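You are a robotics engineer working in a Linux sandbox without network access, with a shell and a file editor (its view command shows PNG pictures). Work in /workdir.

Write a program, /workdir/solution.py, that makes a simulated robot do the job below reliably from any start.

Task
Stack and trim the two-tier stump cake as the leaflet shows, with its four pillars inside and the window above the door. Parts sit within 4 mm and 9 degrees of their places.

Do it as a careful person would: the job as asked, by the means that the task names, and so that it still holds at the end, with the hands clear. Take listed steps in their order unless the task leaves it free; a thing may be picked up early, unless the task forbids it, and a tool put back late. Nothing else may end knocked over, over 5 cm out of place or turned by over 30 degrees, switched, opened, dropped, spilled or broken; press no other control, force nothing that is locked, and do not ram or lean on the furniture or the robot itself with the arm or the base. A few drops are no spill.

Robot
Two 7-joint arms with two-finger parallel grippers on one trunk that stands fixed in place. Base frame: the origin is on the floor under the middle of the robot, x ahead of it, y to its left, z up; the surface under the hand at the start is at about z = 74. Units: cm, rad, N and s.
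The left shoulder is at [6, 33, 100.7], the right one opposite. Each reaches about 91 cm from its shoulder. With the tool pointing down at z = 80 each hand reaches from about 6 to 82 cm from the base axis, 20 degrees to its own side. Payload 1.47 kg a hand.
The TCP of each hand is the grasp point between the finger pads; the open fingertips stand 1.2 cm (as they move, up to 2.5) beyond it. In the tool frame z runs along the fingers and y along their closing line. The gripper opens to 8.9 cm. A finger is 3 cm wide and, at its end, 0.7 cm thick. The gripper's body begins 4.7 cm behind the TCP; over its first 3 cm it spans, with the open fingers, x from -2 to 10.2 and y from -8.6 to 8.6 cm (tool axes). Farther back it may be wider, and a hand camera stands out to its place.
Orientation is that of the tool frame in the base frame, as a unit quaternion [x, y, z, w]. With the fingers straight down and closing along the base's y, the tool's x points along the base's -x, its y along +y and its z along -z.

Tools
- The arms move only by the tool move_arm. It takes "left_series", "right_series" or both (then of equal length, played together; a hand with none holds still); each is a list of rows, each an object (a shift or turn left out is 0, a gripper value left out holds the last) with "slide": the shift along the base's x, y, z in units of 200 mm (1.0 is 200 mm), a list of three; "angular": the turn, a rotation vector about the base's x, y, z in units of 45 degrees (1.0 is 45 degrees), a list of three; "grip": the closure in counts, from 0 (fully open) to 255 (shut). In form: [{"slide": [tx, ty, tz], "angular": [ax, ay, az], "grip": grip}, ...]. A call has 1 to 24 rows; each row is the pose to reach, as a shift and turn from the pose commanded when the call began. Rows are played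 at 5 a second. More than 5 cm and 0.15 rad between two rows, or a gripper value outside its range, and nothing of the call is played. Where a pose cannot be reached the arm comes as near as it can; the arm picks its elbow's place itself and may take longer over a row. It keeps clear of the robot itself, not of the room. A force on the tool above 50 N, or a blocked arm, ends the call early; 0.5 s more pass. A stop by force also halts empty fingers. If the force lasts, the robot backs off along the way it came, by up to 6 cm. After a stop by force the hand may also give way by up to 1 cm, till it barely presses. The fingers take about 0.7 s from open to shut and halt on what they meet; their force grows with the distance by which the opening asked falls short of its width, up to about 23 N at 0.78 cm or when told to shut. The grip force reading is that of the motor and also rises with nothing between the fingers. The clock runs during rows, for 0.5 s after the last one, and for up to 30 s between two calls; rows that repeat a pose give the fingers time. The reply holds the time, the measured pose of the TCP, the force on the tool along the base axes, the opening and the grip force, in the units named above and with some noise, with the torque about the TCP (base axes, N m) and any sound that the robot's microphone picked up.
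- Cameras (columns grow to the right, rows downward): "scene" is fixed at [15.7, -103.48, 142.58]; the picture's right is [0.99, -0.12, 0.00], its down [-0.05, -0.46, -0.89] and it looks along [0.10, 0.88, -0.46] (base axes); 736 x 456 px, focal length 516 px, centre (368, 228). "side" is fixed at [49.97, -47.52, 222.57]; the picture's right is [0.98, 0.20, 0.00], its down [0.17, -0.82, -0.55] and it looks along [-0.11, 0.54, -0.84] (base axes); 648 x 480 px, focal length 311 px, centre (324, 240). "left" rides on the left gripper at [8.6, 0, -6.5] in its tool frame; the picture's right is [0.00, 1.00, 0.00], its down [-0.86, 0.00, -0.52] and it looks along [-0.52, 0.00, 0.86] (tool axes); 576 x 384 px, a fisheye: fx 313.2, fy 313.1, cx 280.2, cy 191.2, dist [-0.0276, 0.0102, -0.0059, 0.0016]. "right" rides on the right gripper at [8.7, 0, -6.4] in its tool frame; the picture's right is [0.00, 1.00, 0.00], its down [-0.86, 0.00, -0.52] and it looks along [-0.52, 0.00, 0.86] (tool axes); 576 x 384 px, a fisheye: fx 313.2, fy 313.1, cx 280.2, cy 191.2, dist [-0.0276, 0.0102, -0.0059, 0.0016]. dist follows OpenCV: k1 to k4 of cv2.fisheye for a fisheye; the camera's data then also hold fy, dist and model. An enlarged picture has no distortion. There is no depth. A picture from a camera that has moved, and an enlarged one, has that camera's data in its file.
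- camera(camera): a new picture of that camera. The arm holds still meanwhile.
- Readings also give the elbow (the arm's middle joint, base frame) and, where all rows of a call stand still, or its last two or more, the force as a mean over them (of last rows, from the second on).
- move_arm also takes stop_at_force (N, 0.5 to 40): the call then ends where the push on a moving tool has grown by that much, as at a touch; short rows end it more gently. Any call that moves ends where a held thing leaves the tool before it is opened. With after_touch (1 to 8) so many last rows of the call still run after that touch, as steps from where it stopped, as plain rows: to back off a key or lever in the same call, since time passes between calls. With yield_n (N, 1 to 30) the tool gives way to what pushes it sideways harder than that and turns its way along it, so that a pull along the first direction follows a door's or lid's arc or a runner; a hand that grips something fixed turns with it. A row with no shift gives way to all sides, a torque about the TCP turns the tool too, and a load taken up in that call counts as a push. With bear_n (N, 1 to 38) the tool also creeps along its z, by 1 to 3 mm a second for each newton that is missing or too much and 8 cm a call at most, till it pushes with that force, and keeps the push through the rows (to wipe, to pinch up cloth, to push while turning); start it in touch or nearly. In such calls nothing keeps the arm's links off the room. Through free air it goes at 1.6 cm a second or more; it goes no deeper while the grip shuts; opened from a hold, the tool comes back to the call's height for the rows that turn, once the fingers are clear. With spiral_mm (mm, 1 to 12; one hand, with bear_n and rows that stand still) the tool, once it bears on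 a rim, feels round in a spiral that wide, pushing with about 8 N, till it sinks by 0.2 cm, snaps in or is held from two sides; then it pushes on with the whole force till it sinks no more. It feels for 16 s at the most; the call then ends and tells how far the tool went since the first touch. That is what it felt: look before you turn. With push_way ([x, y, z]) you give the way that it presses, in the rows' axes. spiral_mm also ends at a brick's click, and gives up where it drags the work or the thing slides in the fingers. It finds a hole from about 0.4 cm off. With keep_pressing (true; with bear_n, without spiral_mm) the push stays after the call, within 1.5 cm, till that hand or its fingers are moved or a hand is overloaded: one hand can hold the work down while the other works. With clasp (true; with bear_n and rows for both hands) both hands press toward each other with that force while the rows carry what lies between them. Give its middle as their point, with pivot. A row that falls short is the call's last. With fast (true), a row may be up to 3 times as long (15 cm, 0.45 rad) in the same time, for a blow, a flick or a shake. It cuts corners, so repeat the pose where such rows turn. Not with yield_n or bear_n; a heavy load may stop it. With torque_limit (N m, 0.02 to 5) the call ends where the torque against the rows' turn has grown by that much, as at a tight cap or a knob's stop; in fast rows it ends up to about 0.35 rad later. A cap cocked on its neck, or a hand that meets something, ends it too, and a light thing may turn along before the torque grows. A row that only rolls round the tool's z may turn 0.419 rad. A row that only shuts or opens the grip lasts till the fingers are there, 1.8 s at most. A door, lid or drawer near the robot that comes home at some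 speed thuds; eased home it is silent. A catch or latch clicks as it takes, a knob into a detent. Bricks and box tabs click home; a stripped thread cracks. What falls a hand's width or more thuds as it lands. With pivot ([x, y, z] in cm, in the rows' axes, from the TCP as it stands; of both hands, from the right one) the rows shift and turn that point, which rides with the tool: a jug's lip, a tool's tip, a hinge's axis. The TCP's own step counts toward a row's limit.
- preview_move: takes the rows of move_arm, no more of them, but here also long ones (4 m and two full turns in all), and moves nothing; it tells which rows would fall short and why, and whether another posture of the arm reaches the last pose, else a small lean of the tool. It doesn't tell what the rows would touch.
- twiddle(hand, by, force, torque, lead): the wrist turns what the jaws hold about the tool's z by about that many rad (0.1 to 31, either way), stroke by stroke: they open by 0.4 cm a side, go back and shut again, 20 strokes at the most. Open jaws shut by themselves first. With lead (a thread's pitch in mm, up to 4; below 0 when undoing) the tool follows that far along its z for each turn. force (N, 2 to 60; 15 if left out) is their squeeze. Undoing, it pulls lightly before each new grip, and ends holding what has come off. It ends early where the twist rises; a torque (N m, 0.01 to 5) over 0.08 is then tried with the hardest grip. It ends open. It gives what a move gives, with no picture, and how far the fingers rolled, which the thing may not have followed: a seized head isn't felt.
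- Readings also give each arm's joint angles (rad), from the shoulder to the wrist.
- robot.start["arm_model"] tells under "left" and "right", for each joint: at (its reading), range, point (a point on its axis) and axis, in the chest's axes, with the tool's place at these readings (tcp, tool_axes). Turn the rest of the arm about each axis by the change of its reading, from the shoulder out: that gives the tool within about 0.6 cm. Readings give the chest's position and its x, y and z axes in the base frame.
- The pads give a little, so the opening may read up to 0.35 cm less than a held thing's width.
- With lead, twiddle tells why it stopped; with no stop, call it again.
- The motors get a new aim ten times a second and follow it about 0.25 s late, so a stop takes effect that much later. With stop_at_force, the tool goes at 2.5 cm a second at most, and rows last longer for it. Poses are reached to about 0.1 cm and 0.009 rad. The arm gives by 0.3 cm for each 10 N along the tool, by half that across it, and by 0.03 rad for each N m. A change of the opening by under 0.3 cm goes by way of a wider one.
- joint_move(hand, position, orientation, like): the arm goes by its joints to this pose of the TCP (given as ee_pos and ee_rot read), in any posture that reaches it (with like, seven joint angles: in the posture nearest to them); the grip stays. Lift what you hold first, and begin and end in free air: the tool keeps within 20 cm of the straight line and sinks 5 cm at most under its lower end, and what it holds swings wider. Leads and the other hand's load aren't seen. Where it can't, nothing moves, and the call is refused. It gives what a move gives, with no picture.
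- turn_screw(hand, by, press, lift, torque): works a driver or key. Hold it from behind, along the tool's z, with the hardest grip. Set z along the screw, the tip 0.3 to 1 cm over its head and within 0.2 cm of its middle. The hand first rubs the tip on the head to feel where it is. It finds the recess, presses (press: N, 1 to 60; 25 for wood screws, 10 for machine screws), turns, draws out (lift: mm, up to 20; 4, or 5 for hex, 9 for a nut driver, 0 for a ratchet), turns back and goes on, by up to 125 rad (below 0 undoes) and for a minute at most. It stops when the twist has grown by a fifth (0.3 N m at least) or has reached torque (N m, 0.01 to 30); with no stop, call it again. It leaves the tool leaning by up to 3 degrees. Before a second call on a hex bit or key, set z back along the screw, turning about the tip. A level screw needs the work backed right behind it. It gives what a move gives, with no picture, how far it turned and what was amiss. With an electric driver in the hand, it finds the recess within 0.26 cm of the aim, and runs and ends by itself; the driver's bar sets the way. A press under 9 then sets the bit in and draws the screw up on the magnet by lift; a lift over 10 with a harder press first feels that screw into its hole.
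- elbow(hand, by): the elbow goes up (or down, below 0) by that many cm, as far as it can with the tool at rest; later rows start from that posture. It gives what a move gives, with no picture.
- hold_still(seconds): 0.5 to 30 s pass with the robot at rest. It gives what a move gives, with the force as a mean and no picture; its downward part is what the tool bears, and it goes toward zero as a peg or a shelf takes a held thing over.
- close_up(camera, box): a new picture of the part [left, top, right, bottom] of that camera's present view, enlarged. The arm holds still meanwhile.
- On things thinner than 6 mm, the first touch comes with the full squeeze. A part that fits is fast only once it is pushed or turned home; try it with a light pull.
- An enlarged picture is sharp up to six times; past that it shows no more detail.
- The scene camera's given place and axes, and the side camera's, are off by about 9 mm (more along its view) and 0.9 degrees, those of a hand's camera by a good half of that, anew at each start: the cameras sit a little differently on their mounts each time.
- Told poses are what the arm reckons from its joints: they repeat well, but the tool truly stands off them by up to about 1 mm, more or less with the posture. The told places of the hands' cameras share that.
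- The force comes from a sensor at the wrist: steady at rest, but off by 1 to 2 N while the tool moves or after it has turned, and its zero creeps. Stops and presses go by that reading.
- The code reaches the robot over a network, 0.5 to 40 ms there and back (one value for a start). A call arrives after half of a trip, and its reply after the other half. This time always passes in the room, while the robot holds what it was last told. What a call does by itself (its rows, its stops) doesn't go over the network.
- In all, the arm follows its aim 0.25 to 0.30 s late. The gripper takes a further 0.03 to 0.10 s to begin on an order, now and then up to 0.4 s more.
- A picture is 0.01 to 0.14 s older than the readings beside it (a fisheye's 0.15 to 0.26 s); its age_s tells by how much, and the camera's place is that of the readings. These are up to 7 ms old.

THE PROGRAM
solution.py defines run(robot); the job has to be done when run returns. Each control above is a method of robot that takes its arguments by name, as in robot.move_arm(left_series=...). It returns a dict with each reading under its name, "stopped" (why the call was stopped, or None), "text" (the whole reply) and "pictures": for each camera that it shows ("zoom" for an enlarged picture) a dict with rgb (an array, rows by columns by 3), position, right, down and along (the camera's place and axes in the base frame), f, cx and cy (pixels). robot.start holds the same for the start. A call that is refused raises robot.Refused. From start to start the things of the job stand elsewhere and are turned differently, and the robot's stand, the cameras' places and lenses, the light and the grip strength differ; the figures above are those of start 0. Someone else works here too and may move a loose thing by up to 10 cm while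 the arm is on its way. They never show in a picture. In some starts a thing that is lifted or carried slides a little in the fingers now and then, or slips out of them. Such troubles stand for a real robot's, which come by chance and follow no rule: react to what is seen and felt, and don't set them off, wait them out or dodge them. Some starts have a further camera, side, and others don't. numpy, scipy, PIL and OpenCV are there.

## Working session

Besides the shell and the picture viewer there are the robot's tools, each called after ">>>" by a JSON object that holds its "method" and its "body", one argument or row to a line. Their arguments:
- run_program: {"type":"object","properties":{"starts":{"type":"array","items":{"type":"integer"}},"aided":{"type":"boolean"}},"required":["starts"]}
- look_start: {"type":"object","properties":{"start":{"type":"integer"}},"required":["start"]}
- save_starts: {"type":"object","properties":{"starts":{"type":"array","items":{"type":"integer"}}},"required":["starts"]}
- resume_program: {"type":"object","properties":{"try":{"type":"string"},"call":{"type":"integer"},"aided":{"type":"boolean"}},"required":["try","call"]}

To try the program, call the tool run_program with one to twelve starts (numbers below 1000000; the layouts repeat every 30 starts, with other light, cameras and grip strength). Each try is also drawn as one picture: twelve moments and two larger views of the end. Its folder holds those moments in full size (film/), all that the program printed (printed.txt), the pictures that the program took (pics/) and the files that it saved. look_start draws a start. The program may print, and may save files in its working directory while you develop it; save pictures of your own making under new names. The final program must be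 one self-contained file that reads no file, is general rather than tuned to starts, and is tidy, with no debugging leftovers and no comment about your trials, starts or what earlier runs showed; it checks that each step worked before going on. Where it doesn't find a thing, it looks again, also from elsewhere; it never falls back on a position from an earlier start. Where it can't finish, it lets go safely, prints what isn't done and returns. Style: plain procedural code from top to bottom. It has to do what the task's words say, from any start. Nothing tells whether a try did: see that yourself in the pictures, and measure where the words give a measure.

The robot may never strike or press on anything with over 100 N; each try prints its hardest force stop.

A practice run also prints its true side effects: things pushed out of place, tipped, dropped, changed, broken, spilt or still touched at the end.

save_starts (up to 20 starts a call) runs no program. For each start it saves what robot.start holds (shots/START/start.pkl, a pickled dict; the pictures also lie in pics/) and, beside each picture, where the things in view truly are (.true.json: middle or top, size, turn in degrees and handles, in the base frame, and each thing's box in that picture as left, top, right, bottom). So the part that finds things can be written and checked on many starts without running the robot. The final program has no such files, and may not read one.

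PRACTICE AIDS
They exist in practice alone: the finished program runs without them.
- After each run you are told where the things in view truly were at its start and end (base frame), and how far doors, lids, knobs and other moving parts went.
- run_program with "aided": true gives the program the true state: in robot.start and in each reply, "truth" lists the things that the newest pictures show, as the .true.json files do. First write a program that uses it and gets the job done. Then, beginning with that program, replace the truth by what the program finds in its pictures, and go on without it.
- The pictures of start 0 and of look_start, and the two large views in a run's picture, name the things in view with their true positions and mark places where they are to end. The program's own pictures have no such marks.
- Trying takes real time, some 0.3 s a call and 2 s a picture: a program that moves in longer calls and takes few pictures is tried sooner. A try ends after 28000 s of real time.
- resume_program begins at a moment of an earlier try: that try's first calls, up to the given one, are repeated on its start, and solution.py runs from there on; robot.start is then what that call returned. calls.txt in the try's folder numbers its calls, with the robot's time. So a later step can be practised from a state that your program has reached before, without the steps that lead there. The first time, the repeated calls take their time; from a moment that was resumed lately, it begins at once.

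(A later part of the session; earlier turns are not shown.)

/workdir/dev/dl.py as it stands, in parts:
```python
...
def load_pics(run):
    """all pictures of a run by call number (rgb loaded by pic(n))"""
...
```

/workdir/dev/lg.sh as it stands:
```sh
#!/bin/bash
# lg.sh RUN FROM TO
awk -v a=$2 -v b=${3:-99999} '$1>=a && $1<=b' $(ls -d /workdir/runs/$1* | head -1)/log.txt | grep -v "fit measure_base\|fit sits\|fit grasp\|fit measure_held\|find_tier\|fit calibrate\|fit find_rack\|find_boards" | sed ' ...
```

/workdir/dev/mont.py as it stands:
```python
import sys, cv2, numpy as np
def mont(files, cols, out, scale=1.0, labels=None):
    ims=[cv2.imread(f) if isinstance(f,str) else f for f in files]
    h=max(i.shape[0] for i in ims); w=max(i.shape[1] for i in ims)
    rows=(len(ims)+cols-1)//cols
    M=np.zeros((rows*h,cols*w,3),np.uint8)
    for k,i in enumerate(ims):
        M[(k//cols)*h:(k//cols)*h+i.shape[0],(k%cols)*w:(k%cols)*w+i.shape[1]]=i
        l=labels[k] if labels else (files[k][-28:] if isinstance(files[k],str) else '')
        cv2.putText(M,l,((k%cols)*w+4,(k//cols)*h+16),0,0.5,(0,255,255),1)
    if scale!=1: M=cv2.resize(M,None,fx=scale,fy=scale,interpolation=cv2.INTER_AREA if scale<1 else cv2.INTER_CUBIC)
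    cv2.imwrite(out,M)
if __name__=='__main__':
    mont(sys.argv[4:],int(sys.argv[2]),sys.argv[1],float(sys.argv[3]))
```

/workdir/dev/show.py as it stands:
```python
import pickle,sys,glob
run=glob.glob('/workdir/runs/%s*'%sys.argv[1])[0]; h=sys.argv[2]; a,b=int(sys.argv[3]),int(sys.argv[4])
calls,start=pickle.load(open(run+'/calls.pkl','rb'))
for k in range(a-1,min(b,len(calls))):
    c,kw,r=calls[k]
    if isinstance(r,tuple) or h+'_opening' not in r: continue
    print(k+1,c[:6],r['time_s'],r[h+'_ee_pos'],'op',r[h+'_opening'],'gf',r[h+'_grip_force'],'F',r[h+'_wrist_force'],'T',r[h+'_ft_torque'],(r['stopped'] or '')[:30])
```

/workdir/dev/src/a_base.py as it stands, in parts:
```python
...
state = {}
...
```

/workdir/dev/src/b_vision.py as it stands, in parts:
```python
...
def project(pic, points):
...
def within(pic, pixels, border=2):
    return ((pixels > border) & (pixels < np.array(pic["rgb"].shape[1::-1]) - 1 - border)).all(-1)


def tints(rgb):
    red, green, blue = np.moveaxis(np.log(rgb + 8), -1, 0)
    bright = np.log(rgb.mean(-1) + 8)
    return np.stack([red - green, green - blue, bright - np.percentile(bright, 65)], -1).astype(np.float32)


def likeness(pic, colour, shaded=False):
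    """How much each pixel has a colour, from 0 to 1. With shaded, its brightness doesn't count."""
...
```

>>> {"method": "run_program", "body": {
  "starts": [3,7,5,6],
  "aided": true
}}

```text
start 3: the program ran to its end; ended at 1364 s after 741 calls; force stops 0; side effects: none; picture: runs/016_start3/film.png
truly, at the start (base frame, cm): large stump tier middle [52.7, -10.0, 79.1], turned -90.0 degrees; cake pillar middle [61.8, 27.5, 79.1], turned -84.0 degrees; cake pillar middle [62.4, 22.4, 79.1], turned -84.0 degrees; cake pillar middle [63.0, 17.2, 79.1], turned -84.0 degrees; cake pillar middle [63.5, 12.0, 79.1], turned -84.0 degrees; small stump tier middle [61.5, -38.8, 80.6], turned -97.0 degrees; beeswax candle middle [56.8, 22.1, 78.2], turned -84.0 degrees; beeswax candle middle [57.2, 18.1, 78.2], turned -84.0 degrees; beeswax candle middle [57.7, 14.2, 78.2], turned -84.0 degrees; marzipan toadstool middle [63.1, 6.1, 75.0], turned 100.0 degrees; marzipan toadstool middle [43.8, 24.6, 75.5], turned 91.0 degrees; marzipan shelf fungus middle [33.6, -28.0, 74.7], turned -105.0 degrees; marzipan shelf fungus middle [44.4, -28.2, 75.5], turned 168.0 degrees; marzipan shelf fungus middle [46.9, -58.7, 74.7], turned -165.0 degrees; marzipan fairy door middle [38.5, 21.7, 77.4], turned 26.0 degrees; marble marzipan board middle [42.2, -38.5, 74.4], turned -90.0 degrees
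truly, at the end (base frame, cm): large stump tier middle [52.7, -10.0, 79.1], turned -90.0 degrees; small stump tier middle [54.8, -10.0, 87.0], turned -90.0 degrees; beeswax candle middle [56.5, 22.1, 78.3], turned -84.0 degrees; beeswax candle middle [57.2, 18.1, 78.2], turned -84.0 degrees; beeswax candle middle [57.7, 14.2, 78.2], turned -84.0 degrees; marzipan toadstool middle [63.1, 6.1, 75.0], turned 100.0 degrees; marzipan toadstool middle [43.8, 24.6, 75.5], turned 91.0 degrees; marzipan shelf fungus middle [46.0, -16.7, 81.0], turned -45.0 degrees; marzipan shelf fungus middle [44.8, 33.5, 74.7], turned 7.0 degrees; marzipan shelf fungus middle [49.1, -18.7, 78.2], turned -23.0 degrees; marzipan fairy door middle [43.4, -10.0, 77.8], turned -91.0 degrees; marble marzipan board middle [42.2, -38.5, 74.4], turned -90.0 degrees
Not done: fungus, toadstool, toadstool, candle, candle, candle
calls 741 sim 1364 real 1409 robot 1161 flags 38 ['SOUND heard: thud', 'glide -> FALSE', 'free_move -> FAILED left to [54.0, -9.88, 104.19] h180.0 t17', 'measure_base -> False ERR [-0.14, 0.03, -0.0] yaw -90/-90 ti']

start 7: the program ran to its end; ended at 553 s after 320 calls; force stops 0; side effects: none; picture: runs/016_start7/film.png
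truly, at the start (base frame, cm): large stump tier middle [51.8, 3.6, 79.1], turned -90.0 degrees; cake pillar middle [60.9, 38.8, 79.1], turned -93.0 degrees; cake pillar middle [60.6, 33.6, 79.1], turned -93.0 degrees; cake pillar middle [60.4, 28.4, 79.1], turned -93.0 degrees; cake pillar middle [60.1, 23.2, 79.1], turned -93.0 degrees; small stump tier middle [58.1, -26.0, 80.6], turned -66.0 degrees; beeswax candle middle [55.1, 34.3, 78.2], turned -93.0 degrees; beeswax candle middle [54.8, 30.3, 78.2], turned -93.0 degrees; beeswax candle middle [54.6, 26.3, 78.2], turned -93.0 degrees; marzipan toadstool middle [34.4, 17.8, 75.0], turned 164.0 degrees; marzipan toadstool middle [41.4, 20.7, 75.0], turned 105.0 degrees; marzipan shelf fungus middle [33.9, -36.5, 74.7], turned 41.0 degrees; marzipan shelf fungus middle [39.5, -25.1, 75.5], turned 74.0 degrees; marzipan shelf fungus middle [33.8, -13.2, 74.7], turned 89.0 degrees; marzipan fairy door middle [56.4, 48.5, 76.6], turned -69.0 degrees; marble door board middle [43.2, 30.0, 74.4], turned -90.0 degrees
truly, at the end (base frame, cm): large stump tier middle [51.8, 3.6, 79.1], turned -90.0 degrees; cake pillar middle [55.9, 5.8, 79.8], turned -111.0 degrees; cake pillar middle [61.7, 16.9, 74.8], turned 96.0 degrees; cake pillar middle [56.0, 1.6, 79.8], turned -151.0 degrees; cake pillar middle [51.7, 5.7, 79.8], turned -152.0 degrees; small stump tier middle [58.1, -26.0, 80.6], turned -66.0 degrees; beeswax candle middle [55.1, 34.3, 78.2], turned -93.0 degrees; beeswax candle middle [54.8, 30.3, 78.2], turned -93.0 degrees; beeswax candle middle [54.6, 26.3, 78.2], turned -93.0 degrees; marzipan toadstool middle [34.4, 17.8, 75.0], turned 164.0 degrees; marzipan toadstool middle [41.4, 20.7, 75.0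], turned 105.0 degrees; marzipan shelf fungus middle [33.9, -36.5, 74.7], turned 41.0 degrees; marzipan shelf fungus middle [39.5, -25.1, 75.5], turned 74.0 degrees; marzipan shelf fungus middle [33.8, -13.2, 74.7], turned 89.0 degrees; marzipan fairy door middle [56.4, 48.5, 76.6], turned -69.0 degrees; marble door board middle [43.2, 30.0, 74.4], turned -90.0 degrees
Not done: pillar, tier, door, fungus, fungus, fungus, toadstool, toadstool, candle, candle, candle
calls 320 sim 554 real 555 robot 453 flags 16 ['glide -> FALSE', 'free_move -> FAILED left to [50.51, 5.47, 104.16] h-60.0 t17', 'measure_base -> False ERR [0.01, 0.19, -0.05] yaw -90/-90 ti', 'insert -> FALSE']

start 5: the program ran to its end; ended at 451 s after 292 calls; force stops 0; side effects: none; picture: runs/016_start5/film.png
truly, at the start (base frame, cm): large stump tier middle [52.5, 11.1, 79.1], turned -92.0 degrees; cake pillar middle [63.8, 45.7, 79.1], turned -96.0 degrees; cake pillar middle [63.3, 40.5, 79.1], turned -96.0 degrees; cake pillar middle [62.8, 35.3, 79.1], turned -96.0 degrees; cake pillar middle [62.3, 30.2, 79.1], turned -96.0 degrees; small stump tier middle [60.8, -17.6, 80.6], turned -96.0 degrees; beeswax candle middle [57.8, 41.5, 78.2], turned -96.0 degrees; beeswax candle middle [57.4, 37.5, 78.2], turned -96.0 degrees; beeswax candle middle [57.0, 33.5, 78.2], turned -96.0 degrees; marzipan toadstool middle [47.7, 55.4, 75.0], turned -46.0 degrees; marzipan toadstool middle [44.4, 36.1, 75.8], turned -17.0 degrees; marzipan shelf fungus middle [35.5, -6.8, 75.1], turned 100.0 degrees; marzipan shelf fungus middle [34.6, -21.2, 75.2], turned 177.0 degrees; marzipan shelf fungus middle [61.6, -29.9, 74.7], turned -78.0 degrees; marzipan fairy door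 middle [37.9, 42.5, 75.9], turned 37.0 degrees; marble door board middle [43.0, 33.2, 74.4], turned -108.0 degrees
truly, at the end (base frame, cm): large stump tier middle [52.5, 11.1, 79.1], turned -92.0 degrees; cake pillar middle [56.7, 13.1, 79.8], turned -121.0 degrees; cake pillar middle [59.4, 24.3, 78.6], turned -55.0 degrees; cake pillar middle [62.8, 35.3, 79.1], turned -96.0 degrees; cake pillar middle [62.3, 30.2, 79.1], turned -96.0 degrees; small stump tier middle [60.8, -17.6, 80.6], turned -96.0 degrees; beeswax candle middle [57.8, 41.5, 78.2], turned -96.0 degrees; beeswax candle middle [57.4, 37.5, 78.2], turned -96.0 degrees; beeswax candle middle [57.0, 33.5, 78.2], turned -96.0 degrees; marzipan toadstool middle [47.7, 55.4, 75.0], turned -46.0 degrees; marzipan toadstool middle [44.4, 36.1, 75.8], turned -17.0 degrees; marzipan shelf fungus middle [35.5, -6.8, 75.1], turned 100.0 degrees; marzipan shelf fungus middle [34.6, -21.2, 75.2], turned 177.0 degrees; marzipan shelf fungus middle [61.6, -29.9, 74.7], turned -78.0 degrees; marzipan fairy door middle [37.9, 42.5, 75.9], turned 37.0 degrees; marble door board middle [43.0, 33.2, 74.4], turned -108.0 degrees
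Not done: pillar, pillar, pillar, tier, door, fungus, fungus, fungus, toadstool, toadstool, candle, candle, candle
calls 292 sim 452 real 464 robot 357 flags 18 ['SOUND heard: thud', 'glide -> FALSE', 'free_move -> FAILED left to [50.45, 10.39, 104.37] h30.0 t17', 'measure_base -> False ERR [-0.09, -0.11, -0.05] yaw -92/-92 ']

start 6: the program ran to its end; ended at 445 s after 264 calls; force stops 0; side effects: none; picture: runs/016_start6/film.png
truly, at the start (base frame, cm): large stump tier middle [58.5, -3.9, 79.1], turned -90.0 degrees; cake pillar middle [65.5, 31.8, 79.1], turned -86.0 degrees; cake pillar middle [65.9, 26.7, 79.1], turned -86.0 degrees; cake pillar middle [66.3, 21.5, 79.1], turned -86.0 degrees; cake pillar middle [66.6, 16.3, 79.1], turned -86.0 degrees; small stump tier middle [59.6, -26.2, 80.6], turned -87.0 degrees; beeswax candle middle [60.3, 26.7, 78.2], turned -86.0 degrees; beeswax candle middle [60.6, 22.7, 78.2], turned -86.0 degrees; beeswax candle middle [60.9, 18.7, 78.2], turned -86.0 degrees; marzipan toadstool middle [46.9, 38.6, 75.0], turned -97.0 degrees; marzipan toadstool middle [38.9, 7.3, 75.0], turned 170.0 degrees; marzipan shelf fungus middle [39.0, -5.6, 74.7], turned -28.0 degrees; marzipan shelf fungus middle [39.8, -17.3, 74.7], turned -117.0 degrees; marzipan shelf fungus middle [51.0, -47.1, 75.5], turned -33.0 degrees; marzipan fairy door middle [45.4, 14.4, 76.6], turned 19.0 degrees; marble door board middle [48.2, 20.0, 74.4], turned -90.0 degrees
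truly, at the end (base frame, cm): large stump tier middle [58.5, -3.9, 79.1], turned -90.0 degrees; cake pillar middle [62.6, -1.8, 79.8], turned -16.0 degrees; cake pillar middle [57.3, 7.1, 79.8], turned -80.0 degrees; cake pillar middle [66.3, 21.5, 79.1], turned -86.0 degrees; cake pillar middle [66.6, 16.3, 79.1], turned -86.0 degrees; small stump tier middle [59.6, -26.2, 80.6], turned -87.0 degrees; beeswax candle middle [60.3, 26.7, 78.2], turned -86.0 degrees; beeswax candle middle [60.6, 22.7, 78.2], turned -86.0 degrees; beeswax candle middle [60.9, 18.7, 78.2], turned -86.0 degrees; marzipan toadstool middle [46.9, 38.6, 75.0], turned -97.0 degrees; marzipan toadstool middle [38.9, 7.3, 75.0], turned 170.0 degrees; marzipan shelf fungus middle [39.0, -5.6, 74.7], turned -28.0 degrees; marzipan shelf fungus middle [39.8, -17.3, 74.7], turned -117.0 degrees; marzipan shelf fungus middle [51.0, -47.1, 75.5], turned -33.0 degrees; marzipan fairy door middle [45.4, 14.4, 76.6], turned 19.0 degrees; marble marzipan board middle [46.6, -36.3, 74.4], turned -87.0 degrees
Not done: pillar, pillar, pillar, tier, door, fungus, fungus, fungus, toadstool, toadstool, candle, candle, candle
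calls 264 sim 445 real 463 robot 350 flags 17 ['SOUND heard: thud', 'glide -> FALSE', 'free_move -> FAILED left to [50.68, 0.48, 102.35] h-30.0 t16', 'measure_base -> False ERR [-0.03, 0.01, -0.02] yaw -90/-90 t']
```

```bash
cd /workdir/dev; grep -h "calibrate ->\|cost" ../runs/016_start*/log.txt | cut -c12-; for s in 7 5 6; do echo == $s; awk '/INJECTED/{f=1} f' ../runs/016_start$s/log.txt | grep -v "fit \|find_tier\|find_boards\|find_rack\|recognise -> \(door\|fung\|toad\)" | sed 's/  */ /g' | cut -c1-150 | head -32; done
```

```text
 cost 20
calibrate -> True [52.56, -9.99, 84.19] h-90.0 t0.0 [0.09, -0.24, 0.16, 0.6, 0.3, 0.0] [-0.08, -0.01, -0.01, 0.04, 0.01, -0.0, -0.0] [0.31, -0.15, 0.43, 0.1, 0.2, -0.3] [-0.04, -0.0, 0.03, 0.02, 0.02, 0.01, 0.01]
 cost 22
calibrate -> True [52.37, 10.99, 84.15] h-91.9 t0.0 [1.0, 0.45, 0.28, 0.5, -0.2, 0.1] [0.02, -0.0, 0.03, 0.03, 0.03, -0.03, 0.01] [-0.04, 0.59, -0.46, -0.5, 0.0, -0.0] [0.05, 0.0, 0.02, 0.05, 0.01, -0.02, -0.0]
 cost 20
calibrate -> True [58.45, -3.91, 84.19] h-90.0 t0.0 [0.03, -0.23, -0.56, 0.3, 0.2, -0.1] [0.04, -0.0, 0.08, 0.06, 0.0, 0.08, -0.0] [0.01, -0.25, 0.67, 0.0, 0.4, -0.1] [0.01, 0.0, 0.0, 0.0, -0.04, -0.01, 0.01]
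 cost 54
calibrate -> True [51.76, 3.79, 84.16] h-90.2 t0.0 [0.66, -0.16, -0.01, 0.3, 0.3, 0.1] [0.06, 0.05, 0.12, 0.03, 0.05, 0.02, 0.0] [-0.15, 0.39, 0.89, -0.1, 0.1, -0.5] [0.2, -0.13, -0.04, 0.07, -0.14, 0.28, 0.01]
== 7
 106 163 INJECTED drop pillar [57.0, 17.98, 90.59] h-123.6 t2.7
 106 163 glide -> FALSE
 106 163 free_move -> FAILED left to [50.51, 5.47, 104.16] h-60.0 t175.0 from [57.34, 17.68, 100.61] h-33.5 t177.6
 109 167 measure_base -> False ERR [0.01, 0.19, -0.05] yaw -90/-90 tilt 0/0
 109 167 insert -> FALSE
 111 170 take_stock 
 131 194 recognise -> pillar [66.51, 17.77, 74.99] h9.8 t87.8 0.69 n3
 131 194 recognise -> pillar [54.51, -19.36, 80.12] h-16.9 t108.8 0.20 n2
 131 194 recognise -> pillar [14.5, -33.76, 73.84] h104.9 t81.6 0.49 n1
 140 225 recognise -> pillar [66.46, 17.77, 74.85] h9.9 t89.9 0.90 n2
 140 225 plan_for -> NONE
 140 225 drag_clear [66.46, 17.77, 74.85] h9.9 t89.9
 144 237 stop touch 2.5 [61.27, 16.78, 78.11] F [0.1, -0.2, 0.6]
 146 241 drag_clear -> [67.51, 15.95, 74.85] h9.9 t89.9
 146 241 plan_for -> left fam0 c1.7 final True w3.0 pick [60.45, 28.56, 84.51] h-3.1 t180.0 put [56.01, 1.67, 85.2] h-60.1 t180.0
 154 254 grasp -> True open 1.80 gf 18.8 at [60.3, 28.54, 74.46] h-93.1 t0.1 ERR [-0.12, 0.14, -0.06] yaw -93/-93 tilt 0/0
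 160 262 measure_base -> True ERR [-0.01, 0.19, -0.04] yaw -90/-90 tilt 0/0
 162 264 measure_held -> True ERR [-0.01, 0.12, 0.06] yaw -150/-150 tilt 1/1
 165 270 feel_in -> in at [0.05, 0.03, 8.46, 0.2, -0.2, -0.2]
 168 278 push_home -> True end [-0.02, -0.02, 1.9, -0.3, 0.1, -0.2]
 171 281 sits -> home [-0.03, -0.01, 0.1, 0.0, -0.0, 0.0] ERR [0.01, 0.1, 0.03] yaw -150/-151 tilt 0/0
 171 281 fit_part === pillar
 171 281 plan_for -> left fam0 c1.7 final True w3.0 pick [60.17, 23.36, 84.51] h-3.1 t180.0 put [51.79, 5.89, 85.2] h-60.2 t180.0
 179 294 grasp -> True open 1.80 gf 19.7 at [60.04, 23.37, 74.46] h-93.1 t0.1 ERR [-0.07, 0.17, -0.06] yaw -93/-93 tilt 0/0
 184 301 measure_base -> True ERR [-0.01, 0.18, -0.04] yaw -90/-90 tilt 0/0
 186 303 measure_held -> True ERR [0.05, 0.11, 0.03] yaw -150/-150 tilt 0/0
 189 308 feel_in -> in at [0.0, -0.02, 8.4, -0.2, 0.1, 0.4]
 192 316 stop touch 3 [51.8, 5.79, 87.25] F [-0.8, 0.0, -0.2]
 192 316 push_home -> True end [0.02, 0.08, 2.12, 0.3, 0.0, -0.1]
 195 320 sits -> home [0.09, 0.03, 0.04, -0.0, 0.1, -0.0] ERR [0.03, 0.11, -0.02] yaw -150/-152 tilt 0/0
 195 320 fit_part === pillar
 200 326 recognise -> pillar [57.7, 16.26, 74.88] h8.9 t90.1 0.93 n2
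== 5
 105 163 INJECTED drop pillar [59.06, 23.93, 90.48] h-100.1 t2.7
 105 163 glide -> FALSE
 105 163 free_move -> FAILED left to [50.45, 10.39, 104.37] h30.0 t175.0 from [59.49, 24.32, 100.61] h34.8 t177.3
 108 167 measure_base -> False ERR [-0.09, -0.11, -0.05] yaw -92/-92 tilt 0/0
 108 167 insert -> FALSE
 110 170 take_stock 
 131 193 recognise -> pillar [57.99, -10.33, 81.59] h-13.8 t95.2 0.12 n2
 131 193 recognise -> pillar [64.24, -25.18, 79.81] h161.9 t94.1 0.25 n1
 131 193 recognise -> pillar [9.66, -43.96, 74.86] h166.7 t85.6 0.18 n1
 138 219 recognise -> pillar [56.4, -21.14, 78.26] h-174.6 t87.8 0.36 n2
 140 222 recognise -> pillar [56.38, -19.92, 78.02] h175.6 t86.8 0.34 n3
 140 222 inspect -> FALSE
 147 234 REFUSED joint_move it found no way there; nothing moved
 148 238 free_move -> FAILED left to [14.1, -39.65, 85.7] h-90.0 t165.0 from [18.11, -38.48, 87.11] h-87.5 t165.3
 159 253 inspect -> FALSE
 169 267 inspect -> FALSE
 169 267 take_stock 
 190 291 recognise -> pillar [24.45, -8.46, 75.14] h150.7 t73.5 0.15 n1
 190 291 recognise -> pillar [59.9, -24.47, 83.23] h41.4 t115.4 0.18 n1
 190 291 recognise -> pillar [23.69, -28.28, 74.89] h140.6 t81.8 0.16 n1
 203 323 inspect -> FALSE
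 216 340 inspect -> FALSE
 230 357 inspect -> FALSE
 230 357 take_stock 
 252 381 recognise -> pillar [54.27, -13.0, 80.03] h0.1 t104.8 0.18 n2
 252 381 recognise -> pillar [55.66, -21.75, 81.86] h80.3 t122.5 0.29 n1
 252 381 recognise -> pillar [67.34, -20.4, 81.93] h-162.3 t111.5 0.15 n1
 265 414 recognise -> pillar [63.29, -19.99, 76.67] h165.2 t96.6 0.08 n2
 268 417 inspect -> FALSE
 274 424 recognise -> pillar [55.49, -16.3, 76.5] h8.3 t119.0 0.11 n2
 277 428 recognise -> pillar [56.31, -18.39, 75.12] h-146.0 t85.8 0.19 n3
 277 428 inspect -> FALSE
== 6
 106 176 INJECTED drop pillar [57.59, 7.19, 90.75] h-109.3 t2.1
 106 176 glide -> FALSE
 106 176 free_move -> FAILED left to [50.68, 0.48, 102.35] h-30.0 t165.0 from [56.67, 7.46, 100.75] h-19.4 t165.5
 108 179 measure_base -> False ERR [-0.03, 0.01, -0.02] yaw -90/-90 tilt 0/0
 108 179 insert -> FALSE
 110 182 take_stock 
 131 208 recognise -> pillar [45.32, 20.47, 75.72] h27.7 t96.3 0.18 n1
 131 208 recognise -> pillar [50.15, -99.5, 75.84] h-18.0 t101.9 0.60 n1
 131 208 recognise -> pillar [35.19, 22.47, 74.75] h143.4 t90.9 0.23 n1
 140 239 inspect -> FALSE
 163 272 inspect -> FALSE
 168 279 inspect -> FALSE
 168 279 take_stock 
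 190 308 recognise -> pillar [51.13, -23.57, 76.46] h-174.7 t91.7 0.84 n1
 190 308 recognise -> pillar [92.14, 79.25, 76.1] h-115.5 t118.1 0.87 n1
 190 308 recognise -> pillar [59.34, -18.83, 81.07] h-125.7 t102.9 0.17 n1
 190 308 go_to_best -> FAILED
 190 308 inspect -> FALSE
 196 332 inspect -> FALSE
 206 344 recognise -> pillar [54.24, -23.81, 76.57] h-27.9 t98.1 0.04 n2
 209 347 recognise -> pillar [54.52, -25.15, 77.7] h23.1 t90.1 0.32 n3
 209 347 inspect -> FALSE
 209 347 take_stock 
 230 375 recognise -> pillar [61.64, -18.12, 83.14] h-141.1 t101.2 0.12 n2
 230 375 recognise -> pillar [60.44, -28.24, 82.42] h178.1 t67.9 0.18 n1
 230 375 recognise -> pillar [26.64, 28.39, 75.84] h31.0 t106.4 0.37 n1
 236 401 inspect -> FALSE
 249 422 inspect -> FALSE
 258 433 recognise -> pillar [64.97, -24.42, 78.26] h-16.3 t89.8 0.31 n2
 261 437 recognise -> pillar [59.0, -18.99, 74.72] h-75.3 t97.3 0.00 n3
 261 437 inspect -> FALSE
 261 437 locate -> FALSE
```

```bash
cd /workdir/dev && cat > t26.py <<'E'
from dl import *
ims=[];lab=[]
for st,P in ((5,(59.4,24.3,78.6)),(6,(57.3,7.1,79.8)),(7,(62,17,75))):
    pic,ns,calls=load_pics('016_start%d'%st)
    k=0
    for n in [n for n in ns if 110<n<=131]:
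        p=pic(n); u=project(p,np.array(P,float))
        if within(p,u,15) and p['dist'] is not None and k<3:
            k+=1
            x,y=u.astype(int); im=np.pad(cv2.imread(p['file']),((70,70),(70,70),(0,0)))[y:y+140,x:x+140]
            lk=np.pad(likeness(p,'white'),70)[y:y+140,x:x+140]
            t=np.pad((tints(p['rgb'])-state['table tint'][p['hand']])[...,:2].sum(-1),70)[y:y+140,x:x+140]
            ims.append(np.hstack([im,cv2.cvtColor((lk*255).astype(np.uint8),8),cv2.cvtColor((-t*700+40).clip(0,255).astype(np.uint8),8)])); lab.append('%d %d'%(st,n))
    while k<3: ims.append(ims[-1]*0); lab.append(''); k+=1
mont(ims,3,'/workdir/pics/m1.png',1.15,lab)
E
OMP_NUM_THREADS=1 python3 t26.py && echo done
```

```text
done
```

View /workdir/pics/m1.png

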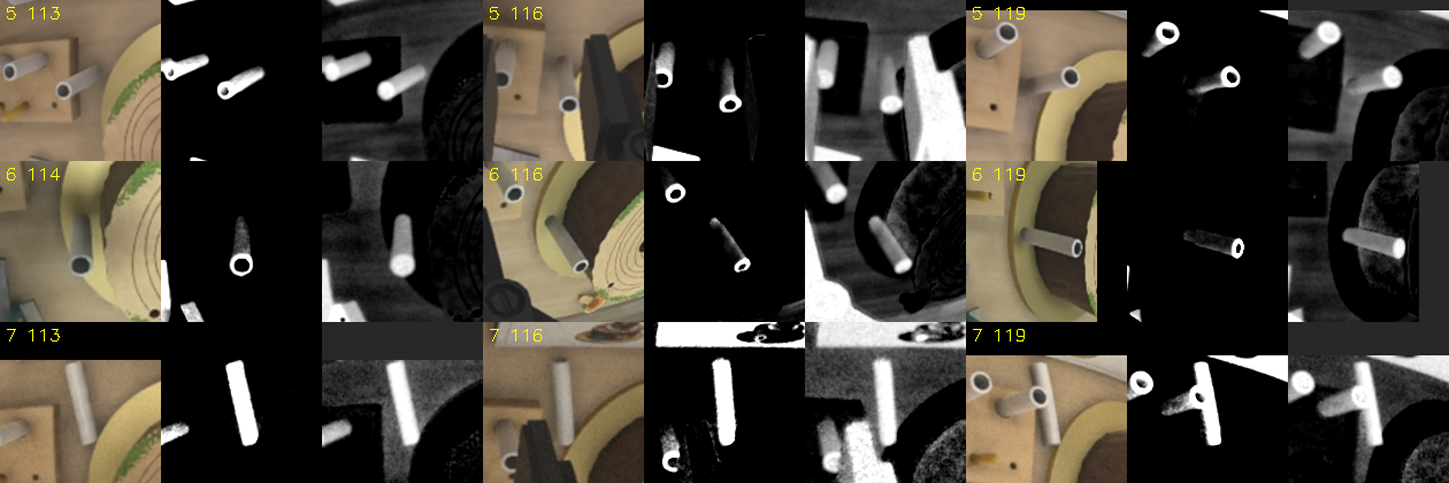

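```bash
cd /workdir/dev && ./lg.sh 016_start7 200 330 | grep -v "recognise" | head -24; echo; awk '/INJECTED/{f=1} f' ../runs/016_start3/log.txt | grep -v "fit \|find_tier\|find_boards\|find_rack\|measure_base -> True\|feel_in -> in\|push_home -> True\|stop touch 3" | sed 's/  */ /g' | cut -c1-140 | grep -v "recognise.* 0\.[0-3]. n\|=== " | head -120
```

```text
 200 326 plan_for -> NONE
 200 326 drag_clear [57.7, 16.26, 74.88] h8.9 t90.1
 204 338 stop touch 2.5 [61.55, 16.81, 78.1] F [0.2, 0.1, 0.2]
 206 342 drag_clear -> [56.09, 14.91, 74.88] h8.9 t90.1
 213 351 plan_for -> NONE
 213 351 drag_clear [66.52, 17.44, 74.89] h-171.2 t90.1
 218 363 stop touch 2.5 [62.59, 16.82, 78.12] F [0.1, -0.1, 0.2]
 220 367 drag_clear -> [67.57, 19.26, 74.89] h-171.2 t90.1
 225 373 plan_for -> NONE
 225 373 drag_clear [58.07, 16.68, 74.83] h-171.4 t90.0
 230 386 stop touch 2.5 [63.27, 17.42, 78.11] F [0.2, 0.1, 0.4]
 232 390 drag_clear -> [55.97, 16.68, 74.83] h-171.4 t90.0
 237 394 plan_for -> NONE
 237 394 drag_clear [65.67, 17.99, 74.83] h8.4 t89.9
 241 406 stop touch 2.5 [60.53, 17.15, 78.09] F [-0.1, 0.1, 0.6]
 243 410 drag_clear -> [67.64, 18.71, 74.83] h8.4 t89.9
 248 416 plan_for -> NONE
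 248 416 drag_clear [67.06, 18.36, 74.85] h8.6 t89.9
 253 429 stop touch 2.5 [61.94, 17.51, 78.1] F [0.2, 0.0, 0.7]
 255 433 drag_clear -> [64.96, 18.36, 74.85] h8.6 t89.9
 260 438 plan_for -> NONE
 260 438 drag_clear [56.39, 17.04, 74.92] h8.1 t90.0
 265 452 stop touch 2.5 [60.28, 17.63, 78.12] F [0.1, -0.2, 0.9]
 267 456 drag_clear -> [58.36, 16.33, 74.92] h8.1 t90.0

 110 184 INJECTED drop pillar [62.66, 18.56, 87.5] h-119.4 t0.5
 110 184 glide -> FALSE
 110 184 free_move -> FAILED left to [54.0, -9.88, 104.19] h180.0 t175.0 from [62.58, 18.54, 97.54] h90.7 t179.4
 113 188 measure_base -> False ERR [-0.14, 0.03, -0.0] yaw -90/-90 tilt 0/0
 113 188 insert -> FALSE
 115 191 take_stock 
 136 220 recognise -> door [38.51, 21.78, 77.57] h25.9 t0.8 0.63 n4
 136 220 recognise -> fungus [44.35, -28.38, 75.51] h168.0 t1.3 0.52 n4
 136 220 recognise -> fungus [46.9, -58.85, 74.8] h-165.1 t2.0 0.52 n3
 136 220 recognise -> fungus [33.64, -28.06, 74.68] h-106.0 t3.2 0.50 n2
 136 220 recognise -> toadstool [44.45, 24.96, 73.74] h154.6 t17.1 0.44 n3
 136 220 recognise -> toadstool [62.15, 5.98, 74.93] h-169.7 t75.6 0.61 n3
 136 220 recognise -> pillar [62.43, 19.24, 77.8] h101.3 t90.5 0.81 n3
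 145 249 recognise -> pillar [60.62, 28.21, 77.68] h-78.6 t90.1 0.92 n2
 145 249 plan_for -> NONE
 145 249 drag_clear [60.62, 28.21, 77.68] h-78.6 t90.1
 150 262 stop touch 2.5 [61.49, 24.4, 80.92] F [0.2, -0.2, 0.2]
 152 266 drag_clear -> [58.64, 28.93, 77.68] h-78.6 t90.1
 152 266 plan_for -> left fam0 c3.4 final True w3.0 pick [62.94, 17.23, 84.54] h126.4 t180.0 put [56.77, -12.07, 85.24] h-179.9 t180.0
 160 282 grasp -> True open 1.71 gf 28.0 at [62.94, 17.14, 74.49] h-83.6 t0.1 ERR [-0.06, -0.05, -0.03] yaw -84/-84 tilt 0/0
 171 303 measure_held -> True ERR [-0.01, -0.04, 0.02] yaw -30/-30 tilt 1/0
 180 320 sits -> home [-0.06, 0.07, 0.07, -0.0, -0.0, 0.0] ERR [-0.02, 0.02, 0.05] yaw -30/-21 tilt 0/0
 180 320 plan_for -> left fam0 c1.7 final True w3.0 pick [63.52, 12.06, 84.54] h111.4 t180.0 put [52.58, -7.87, 85.25] h105.0 t180.0
 189 338 grasp -> True open 1.71 gf 28.2 at [63.5, 11.94, 74.49] h-83.6 t0.2 ERR [0.0, -0.05, -0.03] yaw -84/-84 tilt 0/0
 196 348 measure_held -> True ERR [-0.05, -0.03, 0.07] yaw -90/-90 tilt 1/1
 205 365 sits -> home [-0.03, -0.03, 0.03, 0.0, -0.0, -0.0] ERR [-0.08, -0.04, 0.02] yaw -90/-100 tilt 0/0
 212 373 recognise -> pillar [59.8, 28.48, 77.61] h101.5 t89.8 0.90 n2
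 212 373 plan_for -> NONE
 212 373 drag_clear [59.8, 28.48, 77.61] h101.5 t89.8
 216 385 stop touch 2.5 [60.79, 23.35, 80.91] F [-0.1, -0.3, 0.4]
 218 389 drag_clear -> [57.82, 29.2, 77.61] h101.5 t89.8
 223 394 recognise -> pillar [60.74, 19.91, 77.64] h-78.3 t89.8 0.91 n2
 223 394 plan_for -> NONE
 223 394 drag_clear [60.74, 19.91, 77.64] h-78.3 t89.8
 228 407 stop touch 2.5 [59.69, 25.03, 80.91] F [0.0, 0.0, 0.6]
 230 412 drag_clear -> [59.13, 21.26, 77.64] h-78.3 t89.8
 235 417 recognise -> pillar [60.38, 20.97, 77.57] h-77.4 t89.6 0.90 n2
 235 417 plan_for -> NONE
 235 417 drag_clear [60.38, 20.97, 77.57] h-77.4 t89.6
 240 429 stop touch 2.5 [59.28, 26.08, 80.91] F [-0.3, 0.0, 0.4]
 242 434 drag_clear -> [58.4, 20.25, 77.57] h-77.4 t89.6
 247 440 recognise -> pillar [59.0, 20.5, 77.64] h-77.5 t89.8 0.85 n2
 247 440 plan_for -> NONE
 247 440 drag_clear [59.0, 20.5, 77.64] h-77.5 t89.8
 251 451 stop touch 2.5 [57.91, 25.56, 80.92] F [0.0, 0.0, 0.3]
 253 455 drag_clear -> [57.02, 21.22, 77.64] h-77.5 t89.8
 258 460 recognise -> pillar [56.06, 29.96, 77.68] h-76.2 t90.2 0.89 n2
 258 460 plan_for -> NONE
 258 460 drag_clear [56.06, 29.96, 77.68] h-76.2 t90.2
 263 473 stop touch 2.5 [57.05, 26.18, 80.89] F [-0.1, -0.1, 0.5]
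 265 477 drag_clear -> [54.45, 28.61, 77.68] h-76.2 t90.2
 270 483 recognise -> pillar [58.26, 20.97, 77.63] h-75.7 t89.9 0.92 n2
 270 483 plan_for -> NONE
 270 483 drag_clear [58.26, 20.97, 77.63] h-75.7 t89.9
 274 494 stop touch 2.5 [56.97, 26.05, 80.92] F [0.1, -0.3, 0.3]
 276 498 drag_clear -> [56.28, 21.68, 77.63] h-75.7 t89.9
 281 503 recognise -> pillar [58.26, 21.52, 77.59] h-69.5 t89.7 0.89 n2
 281 503 plan_for -> NONE
 281 503 drag_clear [58.26, 21.52, 77.59] h-69.5 t89.7
 286 516 stop touch 2.5 [56.43, 26.5, 80.9] F [-0.1, -0.1, 0.2]
 288 520 drag_clear -> [56.65, 20.17, 77.59] h-69.5 t89.7
 293 526 recognise -> pillar [58.61, 21.46, 77.62] h-65.8 t89.8 0.92 n2
 293 526 plan_for -> NONE
 293 526 drag_clear [58.61, 21.46, 77.62] h-65.8 t89.8
 297 537 stop touch 2.5 [56.49, 26.25, 80.91] F [0.1, 0.1, 0.4]
 299 541 drag_clear -> [56.64, 22.17, 77.62] h-65.8 t89.8
 304 546 recognise -> pillar [54.27, 30.37, 77.67] h-63.9 t90.2 0.88 n2
 304 546 plan_for -> NONE
 304 546 drag_clear [54.27, 30.37, 77.67] h-63.9 t90.2
 309 558 stop touch 2.5 [55.97, 26.89, 80.9] F [0.3, 0.2, 0.2]
 311 562 drag_clear -> [53.22, 28.55, 77.67] h-63.9 t90.2
 316 568 recognise -> pillar [58.32, 21.71, 77.67] h-63.1 t89.9 0.91 n2
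 316 568 plan_for -> left fam96 c11.7 final True w3.0 pick [54.67, 28.9, 79.84] h-63.1 t150.1 put [51.99, -10.0, 83.28] h105.0 t120.0
 324 583 grasp -> True open 1.67 gf 27.7 at [58.29, 21.76, 77.68] h-66.0 t90.0 ERR [-0.07, 0.04, 0.08] yaw -66/27 tilt 90/90
 334 599 measure_held -> True ERR [-0.1, 0.07, 0.1] yaw 105/173 tilt 0/0
 342 612 sits -> home [-0.01, -0.03, -0.02, 0.0, -0.1, 0.0] ERR [-0.1, -0.04, -0.03] yaw 105/168 tilt 0/0
 353 628 plan_for -> right fam0 c0.4 final True w8.9 pick [60.1, -37.82, 82.16] h142.8 t179.7 put [53.2, -9.08, 88.52] h150.0 t180.0
 363 647 grasp -> True open 8.25 gf 18.2 at [61.36, -38.79, 78.07] h-97.2 t0.7 ERR [-0.12, -0.01, 0.12] yaw -97/-97 tilt 1/0
 370 658 measure_held -> True ERR [-0.16, 0.05, 0.11] yaw -90/-90 tilt 0/1
 378 670 sits -> home [0.02, 0.04, 0.09, -0.1, 0.1, 0.3] ERR [-0.12, 0.01, 0.11] yaw -90/-90 tilt 0/0
 390 688 recognise -> door [38.52, 21.71, 77.5] h26.6 t0.5 0.85 n2
 390 688 plan_for -> left fam0 c3.1 final True w5.0 pick [39.52, 19.73, 78.36] h-63.5 t164.6 put [41.02, -9.99, 78.89] h-179.9 t165.0
 398 701 grasp -> True open 3.12 gf 16.4 at [38.53, 21.73, 77.52] h26.4 t0.3 ERR [0.03, 0.03, 0.02] yaw 26/26 tilt 0/0
 403 708 INJECTED drop door [40.13, 20.33, 84.45] h20.3 t1.4
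 403 708 glide -> FALSE
 403 708 free_move -> FAILED left to [50.69, -9.88, 97.76] h180.0 t175.0 from [40.95, 18.2, 85.41] h-70.1 t166.1
 406 714 measure_base -> False ERR [-0.17, 0.03, 0.01] yaw -90/-90 tilt 0/0
 406 714 insert -> FALSE
 408 717 take_stock 
 430 748 recognise -> door [40.08, 20.23, 77.55] h20.8 t2.9 0.41 n5
 430 748 recognise -> fungus [33.67, -28.06, 74.77] h-104.7 t2.3 0.40 n4
 430 748 recognise -> fungus [44.34, -28.38, 75.52] h167.4 t0.5 0.55 n3
 430 748 recognise -> fungus [46.91, -58.79, 74.82] h-165.2 t2.6 0.42 n2
 430 748 recognise -> toadstool [42.95, 24.53, 75.1] h-178.2 t61.8 0.58 n4
 430 748 recognise -> toadstool [62.13, 5.91, 75.02] h-171.0 t75.0 0.60 n3
 444 783 recognise -> door [40.11, 20.25, 77.51] h19.0 t2.2 0.79 n2
 444 783 plan_for -> left fam0 c2.7 final True w5.0 pick [40.86, 18.17, 78.38] h-71.6 t164.8 put [41.02, -9.99, 78.89] h-179.9 t165.0
 457 806 grasp -> True open 3.12 gf 15.1 at [40.02, 20.25, 77.5] h21.3 t2.0 ERR [-0.09, 0.04, 0.0] yaw 21/20 tilt 2/0
 466 820 measure_held -> True ERR [0.04, 0.02, 0.09] yaw -90/-91 tilt 0/0
 478 838 sits -> home [-0.07, 0.11, -0.12, -1.9, 0.5, -0.5] ERR [-0.03, 0.09, 0.02] yaw -91/-91 tilt 2/0
 489 854 recognise -> fungus [44.31, -28.36, 75.36] h167.8 t0.7 0.98 n2
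 489 854 plan_for -> left fam16 c5.9 final False w5.7 pick [44.59, -27.09, 77.28] h-132.2 t179.3 put [54.56, 42.45, 76.47] h-120.0 t180.0
 492 869 free_move -> FAILED left to [44.62, -27.01, 84.28] h-132.2 t179.3 from [33.04, 50.01, 111.99] h0.0 t179.5
 492 869 grasp -> False open 4.98 gf 0.1 at [44.31, -28.36, 75.36] h167.8 t0.7 ERR [-0.06, -0.03, 0.01] yaw 168/168 tilt 1/0
 498 877 recognise -> fungus [46.84, -58.84, 74.61] h-164.6 t0.4 0.98 n2
 498 877 plan_for -> right fam0 c2.1 final True w6.0 pick [46.35, -57.03, 76.6] h105.4 t175.8 put [48.36, -20.39, 80.17] h-112.0 t176.0
 507 893 grasp -> True open 4.45 gf 16.9 at [46.83, -58.89, 74.61] h-164.7 t0.4 ERR [-0.1, -0.07, 0.06] yaw -165/-165 tilt 0/0
 517 913 measure_held -> True ERR [-0.12, -0.01, 0.12] yaw -22/-22 tilt 0/0
 525 926 sits -> home [-0.05, 0.05, -0.1, 2.3, 0.2, -0.3] ERR [-0.13, -0.05, 0.03] yaw -22/-23 tilt 2/3
 535 940 recognise -> fungus [33.61, -28.09, 74.6] h-105.4 t0.5 0.97 n2
 535 940 plan_for -> left fam0 c2.2 final True w6.0 pick [31.8, -27.6, 76.58] h164.6 t175.5 put [44.73, -17.99, 82.92] h-134.5 t176.0
 542 952 grasp -> True open 4.48 gf 16.0 at [33.69, -28.09, 74.6] h-105.2 t0.6 ERR [-0.03, -0.05, 0.05] yaw -105/-105 tilt 1/0
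 550 965 measure_held -> True ERR [0.01, 0.07, 0.02] yaw -45/-45 tilt 0/1
 558 978 sits -> home [-0.04, 0.02, -0.02, 2.4, 0.4, -0.1] ERR [-0.05, 0.02, 0.05] yaw -45/-45 tilt 2/3
 570 997 recognise -> fungus [44.35, -28.35, 75.41] h168.0 t0.7 0.97 n2
 570 997 plan_for -> left fam7 c8.9 final False w6.0 pick [44.63, -27.09, 77.29] h-102.0 t179.3 put [39.56, 35.55, 76.44] h90.0 t180.0
 573 1010 free_move -> FAILED left to [44.7, -27.04, 84.29] h-102.0 t179.3 from [32.99, 50.01, 112.06] h-89.7 t179.7
 573 1010 grasp -> False open 5.97 gf 0.0 at [44.35, -28.35, 75.41] h168.0 t0.7 ERR [-0.02, -0.02, 0.05] yaw 168/168 tilt 1/0
 580 1018 recognise -> fungus [44.32, -28.37, 75.39] h167.9 t0.9 0.96 n2
 580 1018 plan_for -> left fam19 c9.1 final False w5.7 pick [44.62, -27.11, 77.3] h-72.1 t179.1 put [39.56, 35.55, 76.47] h120.0 t180.0
```

```bash
cd /workdir/dev && ./lg.sh 016_start3 580 | grep -v "recognise\|grasp -> False" | cut -c1-150 | head -40; python3 show.py 016_start3 left 488 492 | cut -c1-150; python3 show.py 016_start3 right 488 492 | cut -c1-150; ls ../runs/016_start3/state*
```

```text
 580 1018 plan_for -> left fam19 c9.1 final False w5.7 pick [44.62, -27.11, 77.3] h-72.1 t179.1 put [39.56, 35.55, 76.47] h120.0 t180.0
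 583 1033 free_move -> FAILED left to [44.7, -27.06, 84.3] h-72.1 t179.1 from [32.98, 49.97, 112.07] h-89.7 t179.7
 590 1044 plan_for -> left fam21 c9.6 final False w5.7 pick [44.62, -27.05, 77.65] h-71.6 t159.9 put [39.58, 35.51, 76.86] h120.0 t160.0
 603 1076 grasp -> True open 4.22 gf 18.0 at [44.39, -28.32, 75.36] h167.9 t0.9 ERR [0.02, 0.01, 0.01] yaw 168/168 tilt 1/0
 605 1079 set_down [39.56, 36.82, 74.54] h0.0 t0.0
 610 1091 measure_held -> True ERR [-0.03, -0.12, -0.02] yaw 0/0 tilt 0/1
 612 1096 stop touch 2.5 [39.69, 35.45, 76.89] F [0.0, 0.1, 0.1]
 620 1107 plan_for -> right fam2 c6.0 final True w6.0 pick [39.58, 34.87, 76.76] h-90.1 t168.9 put [44.71, -1.99, 82.53] h134.5 t169.0
 647 1148 inspect -> FALSE
 647 1148 take_stock 
 668 1177 find_rack -> [59.78, 19.49, 73.99] h-83.0 t0.0
 676 1195 plan_for -> NONE
 676 1195 drag_clear [43.29, 41.15, 74.59] h7.1 t0.3
 680 1214 stop touch 2.5 [43.51, 40.46, 77.93] F [-0.2, -0.2, 1.0]
 682 1218 drag_clear -> [44.34, 39.33, 74.59] h7.1 t0.3
 687 1224 plan_for -> NONE
 687 1224 drag_clear [44.33, 39.74, 74.59] h6.2 t0.2
 691 1242 stop touch 2.5 [44.42, 38.99, 77.93] F [0.2, -0.4, 0.8]
 693 1247 drag_clear -> [46.3, 39.03, 74.59] h6.2 t0.2
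 698 1253 plan_for -> NONE
 698 1253 drag_clear [45.9, 39.18, 74.64] h6.0 t0.2
 702 1271 stop touch 2.5 [45.92, 38.4, 77.95] F [0.0, -0.1, 0.4]
 704 1275 drag_clear -> [45.53, 37.11, 74.64] h6.0 t0.2
 709 1281 plan_for -> NONE
 709 1281 drag_clear [45.66, 37.23, 74.58] h6.4 t0.5
 713 1298 stop touch 2.5 [45.74, 36.51, 77.93] F [-0.2, -0.2, 0.7]
 715 1303 drag_clear -> [47.27, 35.88, 74.58] h6.4 t0.5
 720 1308 plan_for -> NONE
 720 1308 drag_clear [47.04, 36.19, 74.61] h5.8 t0.4
 724 1326 stop touch 2.5 [47.09, 35.36, 77.94] F [-0.1, -0.1, 0.7]
 726 1330 drag_clear -> [46.67, 34.12, 74.61] h5.8 t0.4
 731 1336 plan_for -> NONE
 731 1336 drag_clear [46.84, 34.25, 74.6] h6.1 t0.5
 736 1356 stop touch 2.5 [46.94, 33.57, 77.91] F [0.0, 0.1, 0.6]
 738 1360 drag_clear -> [44.86, 33.53, 74.6] h6.1 t0.5
 738 1360 fit_part -> FAILED
488 move_a 854.1 [33.05, 50.01, 112.0] op 4.98 gf 0.2 F [-0.1, 0.2, -0.5] T [-0.05, 0.03, -0.03] 
490 joint_ 865.9 [33.05, 50.02, 111.99] op 4.98 gf 0.1 F [0.0, 0.2, -0.4] T [-0.04, 0.05, -0.02] 
491 joint_ 867.2 [33.06, 49.99, 111.99] op 4.98 gf 0.1 F [-0.1, 0.3, -0.4] T [-0.05, 0.04, -0.03] 
492 move_a 869.1 [33.05, 50.02, 112.0] op 4.98 gf 0.1 F [0.0, 0.2, -0.5] T [-0.05, 0.04, -0.03] 
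488 move_a 854.1 [46.08, -27.61, 87.78] op 8.89 gf 0.0 F [0.1, -0.2, -0.1] T [0.02, 0.04, -0.01] 
490 joint_ 865.9 [43.86, -41.46, 99.91] op 8.89 gf 0.0 F [-1.0, -0.5, -0.6] T [0.06, -0.15, 0.01] 
491 joint_ 867.2 [33.02, -49.95, 112.1] op 8.89 gf 0.0 F [-2.0, -0.6, -0.8] T [0.08, -0.27, -0.01] 
492 move_a 869.1 [33.05, -49.98, 111.96] op 8.89 gf 0.0 F [-1.8, -0.8, -1.0] T [0.11, -0.24, -0.01] 
../runs/016_start3/state_0065.pkl
../runs/016_start3/state_0095.pkl
../runs/016_start3/state_0180.pkl
../runs/016_start3/state_0205.pkl
../runs/016_start3/state_0342.pkl
../runs/016_start3/state_0378.pkl
../runs/016_start3/state_0478.pkl
../runs/016_start3/state_0525.pkl
../runs/016_start3/state_0558.pkl
```

```bash
cd /workdir/dev && awk '$1>=612 && $1<=648' ../runs/016_start3/log.txt | sed 's/  */ /g' | cut -c1-170; python3 show.py 016_start3 right 620 640 | cut -c1-110; cat > t27.py <<'E'
from dl import *
pic,ns,calls=load_pics('016_start3')
for n in [n for n in ns if 605<n<670]:
    print(n,[(t['centre'],t['yaw']) for t in pic(n)['truth'] if 'fungus' in t['name'] and t['centre'][1]>20])
E
python3 t27.py
```

```text
 612 1096 stop touch 2.5 [39.69, 35.45, 76.89] F [0.0, 0.1, 0.1]
 620 1107 recognise -> fungus [39.59, 36.87, 74.61] h-0.1 t0.1 0.97 n2
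 620 1107 plan_for -> right fam2 c6.0 final True w6.0 pick [39.58, 34.87, 76.76] h-90.1 t168.9 put [44.71, -1.99, 82.53] h134.5 t169.0
 629 1123 fit grasp+ [0.1, 0.0, 0.01, 0.0, 0.0, 0.1] sup 0.99
 636 1134 grasp -> False open 5.97 gf 0.0 at [39.68, 36.87, 74.62] h-0.1 t0.1 ERR [0.08, 0.05, 0.07] yaw -0/0 tilt 0/0
 647 1148 inspect -> FALSE
 647 1148 take_stock 
621 joint_ 1110.4 [33.02, -49.97, 112.0] op 5.97 gf 0.1 F [-1.4, -0.2, -1.2] T [0.02, -0.21, -0.03] 
622 move_a 1111.6 [33.01, -49.99, 112.0] op 5.97 gf 0.1 F [-1.6, -0.3, -1.2] T [0.03, -0.25, -0.03] 
623 joint_ 1114.4 [54.37, -34.15, 109.95] op 5.97 gf 0.2 F [-1.5, -0.1, -1.0] T [0.01, -0.23, -0.03] 
624 joint_ 1116.0 [61.87, -9.16, 103.13] op 5.97 gf 0.1 F [-1.3, -0.3, -0.8] T [0.06, -0.2, -0.03] 
625 joint_ 1118.4 [55.94, 14.93, 94.01] op 5.97 gf 0.2 F [-1.0, 0.0, -0.7] T [0.0, -0.16, -0.05] 
626 joint_ 1119.9 [39.56, 33.48, 83.64] op 5.97 gf 0.1 F [-0.4, 0.2, -0.9] T [0.01, -0.05, -0.04] 
627 move_a 1121.9 [39.53, 33.6, 83.67] op 5.97 gf 0.0 F [-0.4, 0.2, -0.5] T [-0.01, -0.06, -0.04] 
628 move_a 1122.8 [39.53, 33.6, 83.67] op 5.97 gf 0.0 F [-0.5, 0.1, -0.6] T [0.01, -0.07, -0.04] 
630 move_a 1124.0 [39.55, 34.13, 81.14] op 5.97 gf 0.0 F [-0.7, 0.5, -0.4] T [-0.07, -0.11, -0.04] 
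631 move_a 1126.5 [39.6, 34.78, 77.56] op 5.97 gf 0.1 F [0.1, -0.2, 0.2] T [0.02, 0.02, 0.0] 
632 move_a 1128.9 [39.55, 34.9, 76.76] op 5.97 gf 0.0 F [-0.1, -0.2, 0.0] T [0.03, -0.01, -0.01] 
633 move_a 1130.1 [39.56, 34.9, 76.77] op 3.95 gf 0.0 F [0.2, 0.1, -0.2] T [-0.02, 0.03, 0.0] 
634 move_a 1131.1 [39.56, 34.91, 76.77] op 3.65 gf 0.1 F [0.0, 0.0, -0.1] T [0.01, 0.01, 0.0] 
635 move_a 1132.2 [39.56, 34.91, 76.77] op 5.97 gf 0.2 F [0.1, 0.0, -0.2] T [0.01, 0.03, 0.0] 
636 move_a 1134.2 [39.55, 33.51, 83.6] op 5.97 gf 0.0 F [0.2, 0.1, -0.1] T [-0.02, 0.03, 0.0] 
637 joint_ 1135.6 [55.97, 14.87, 94.01] op 5.97 gf 0.1 F [0.5, -0.2, 0.2] T [0.01, 0.08, 0.0] 
638 joint_ 1136.8 [61.94, -9.97, 103.29] op 5.97 gf 0.0 F [0.4, 0.0, 0.4] T [-0.02, 0.08, 0.0] 
639 joint_ 1138.2 [54.05, -34.77, 110.05] op 5.97 gf 0.1 F [1.1, 0.3, 0.6] T [-0.04, 0.18, 0.01] 
640 joint_ 1139.9 [33.01, -50.05, 111.99] op 5.97 gf 0.1 F [1.8, 0.7, 0.7] T [-0.1, 0.28, -0.01] 
610 [([39.5, 36.8, 78.8], 0.0)]
617 [([39.6, 36.7, 74.7], 0.0)]
620 [([39.6, 36.7, 74.7], 0.0)]
629 [([39.6, 36.7, 74.7], 0.0)]
644 [([43.4, 41.0, 74.7], 7.0)]
647 [([43.4, 41.0, 74.7], 7.0)]
650 [([43.4, 41.0, 74.7], 7.0)]
653 [([43.4, 41.0, 74.7], 7.0)]
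656 [([43.4, 41.0, 74.7], 7.0)]
662 [([43.4, 41.0, 74.7], 7.0)]
665 [([43.4, 41.0, 74.7], 7.0)]
668 [([43.4, 41.0, 74.7], 7.0)]
```

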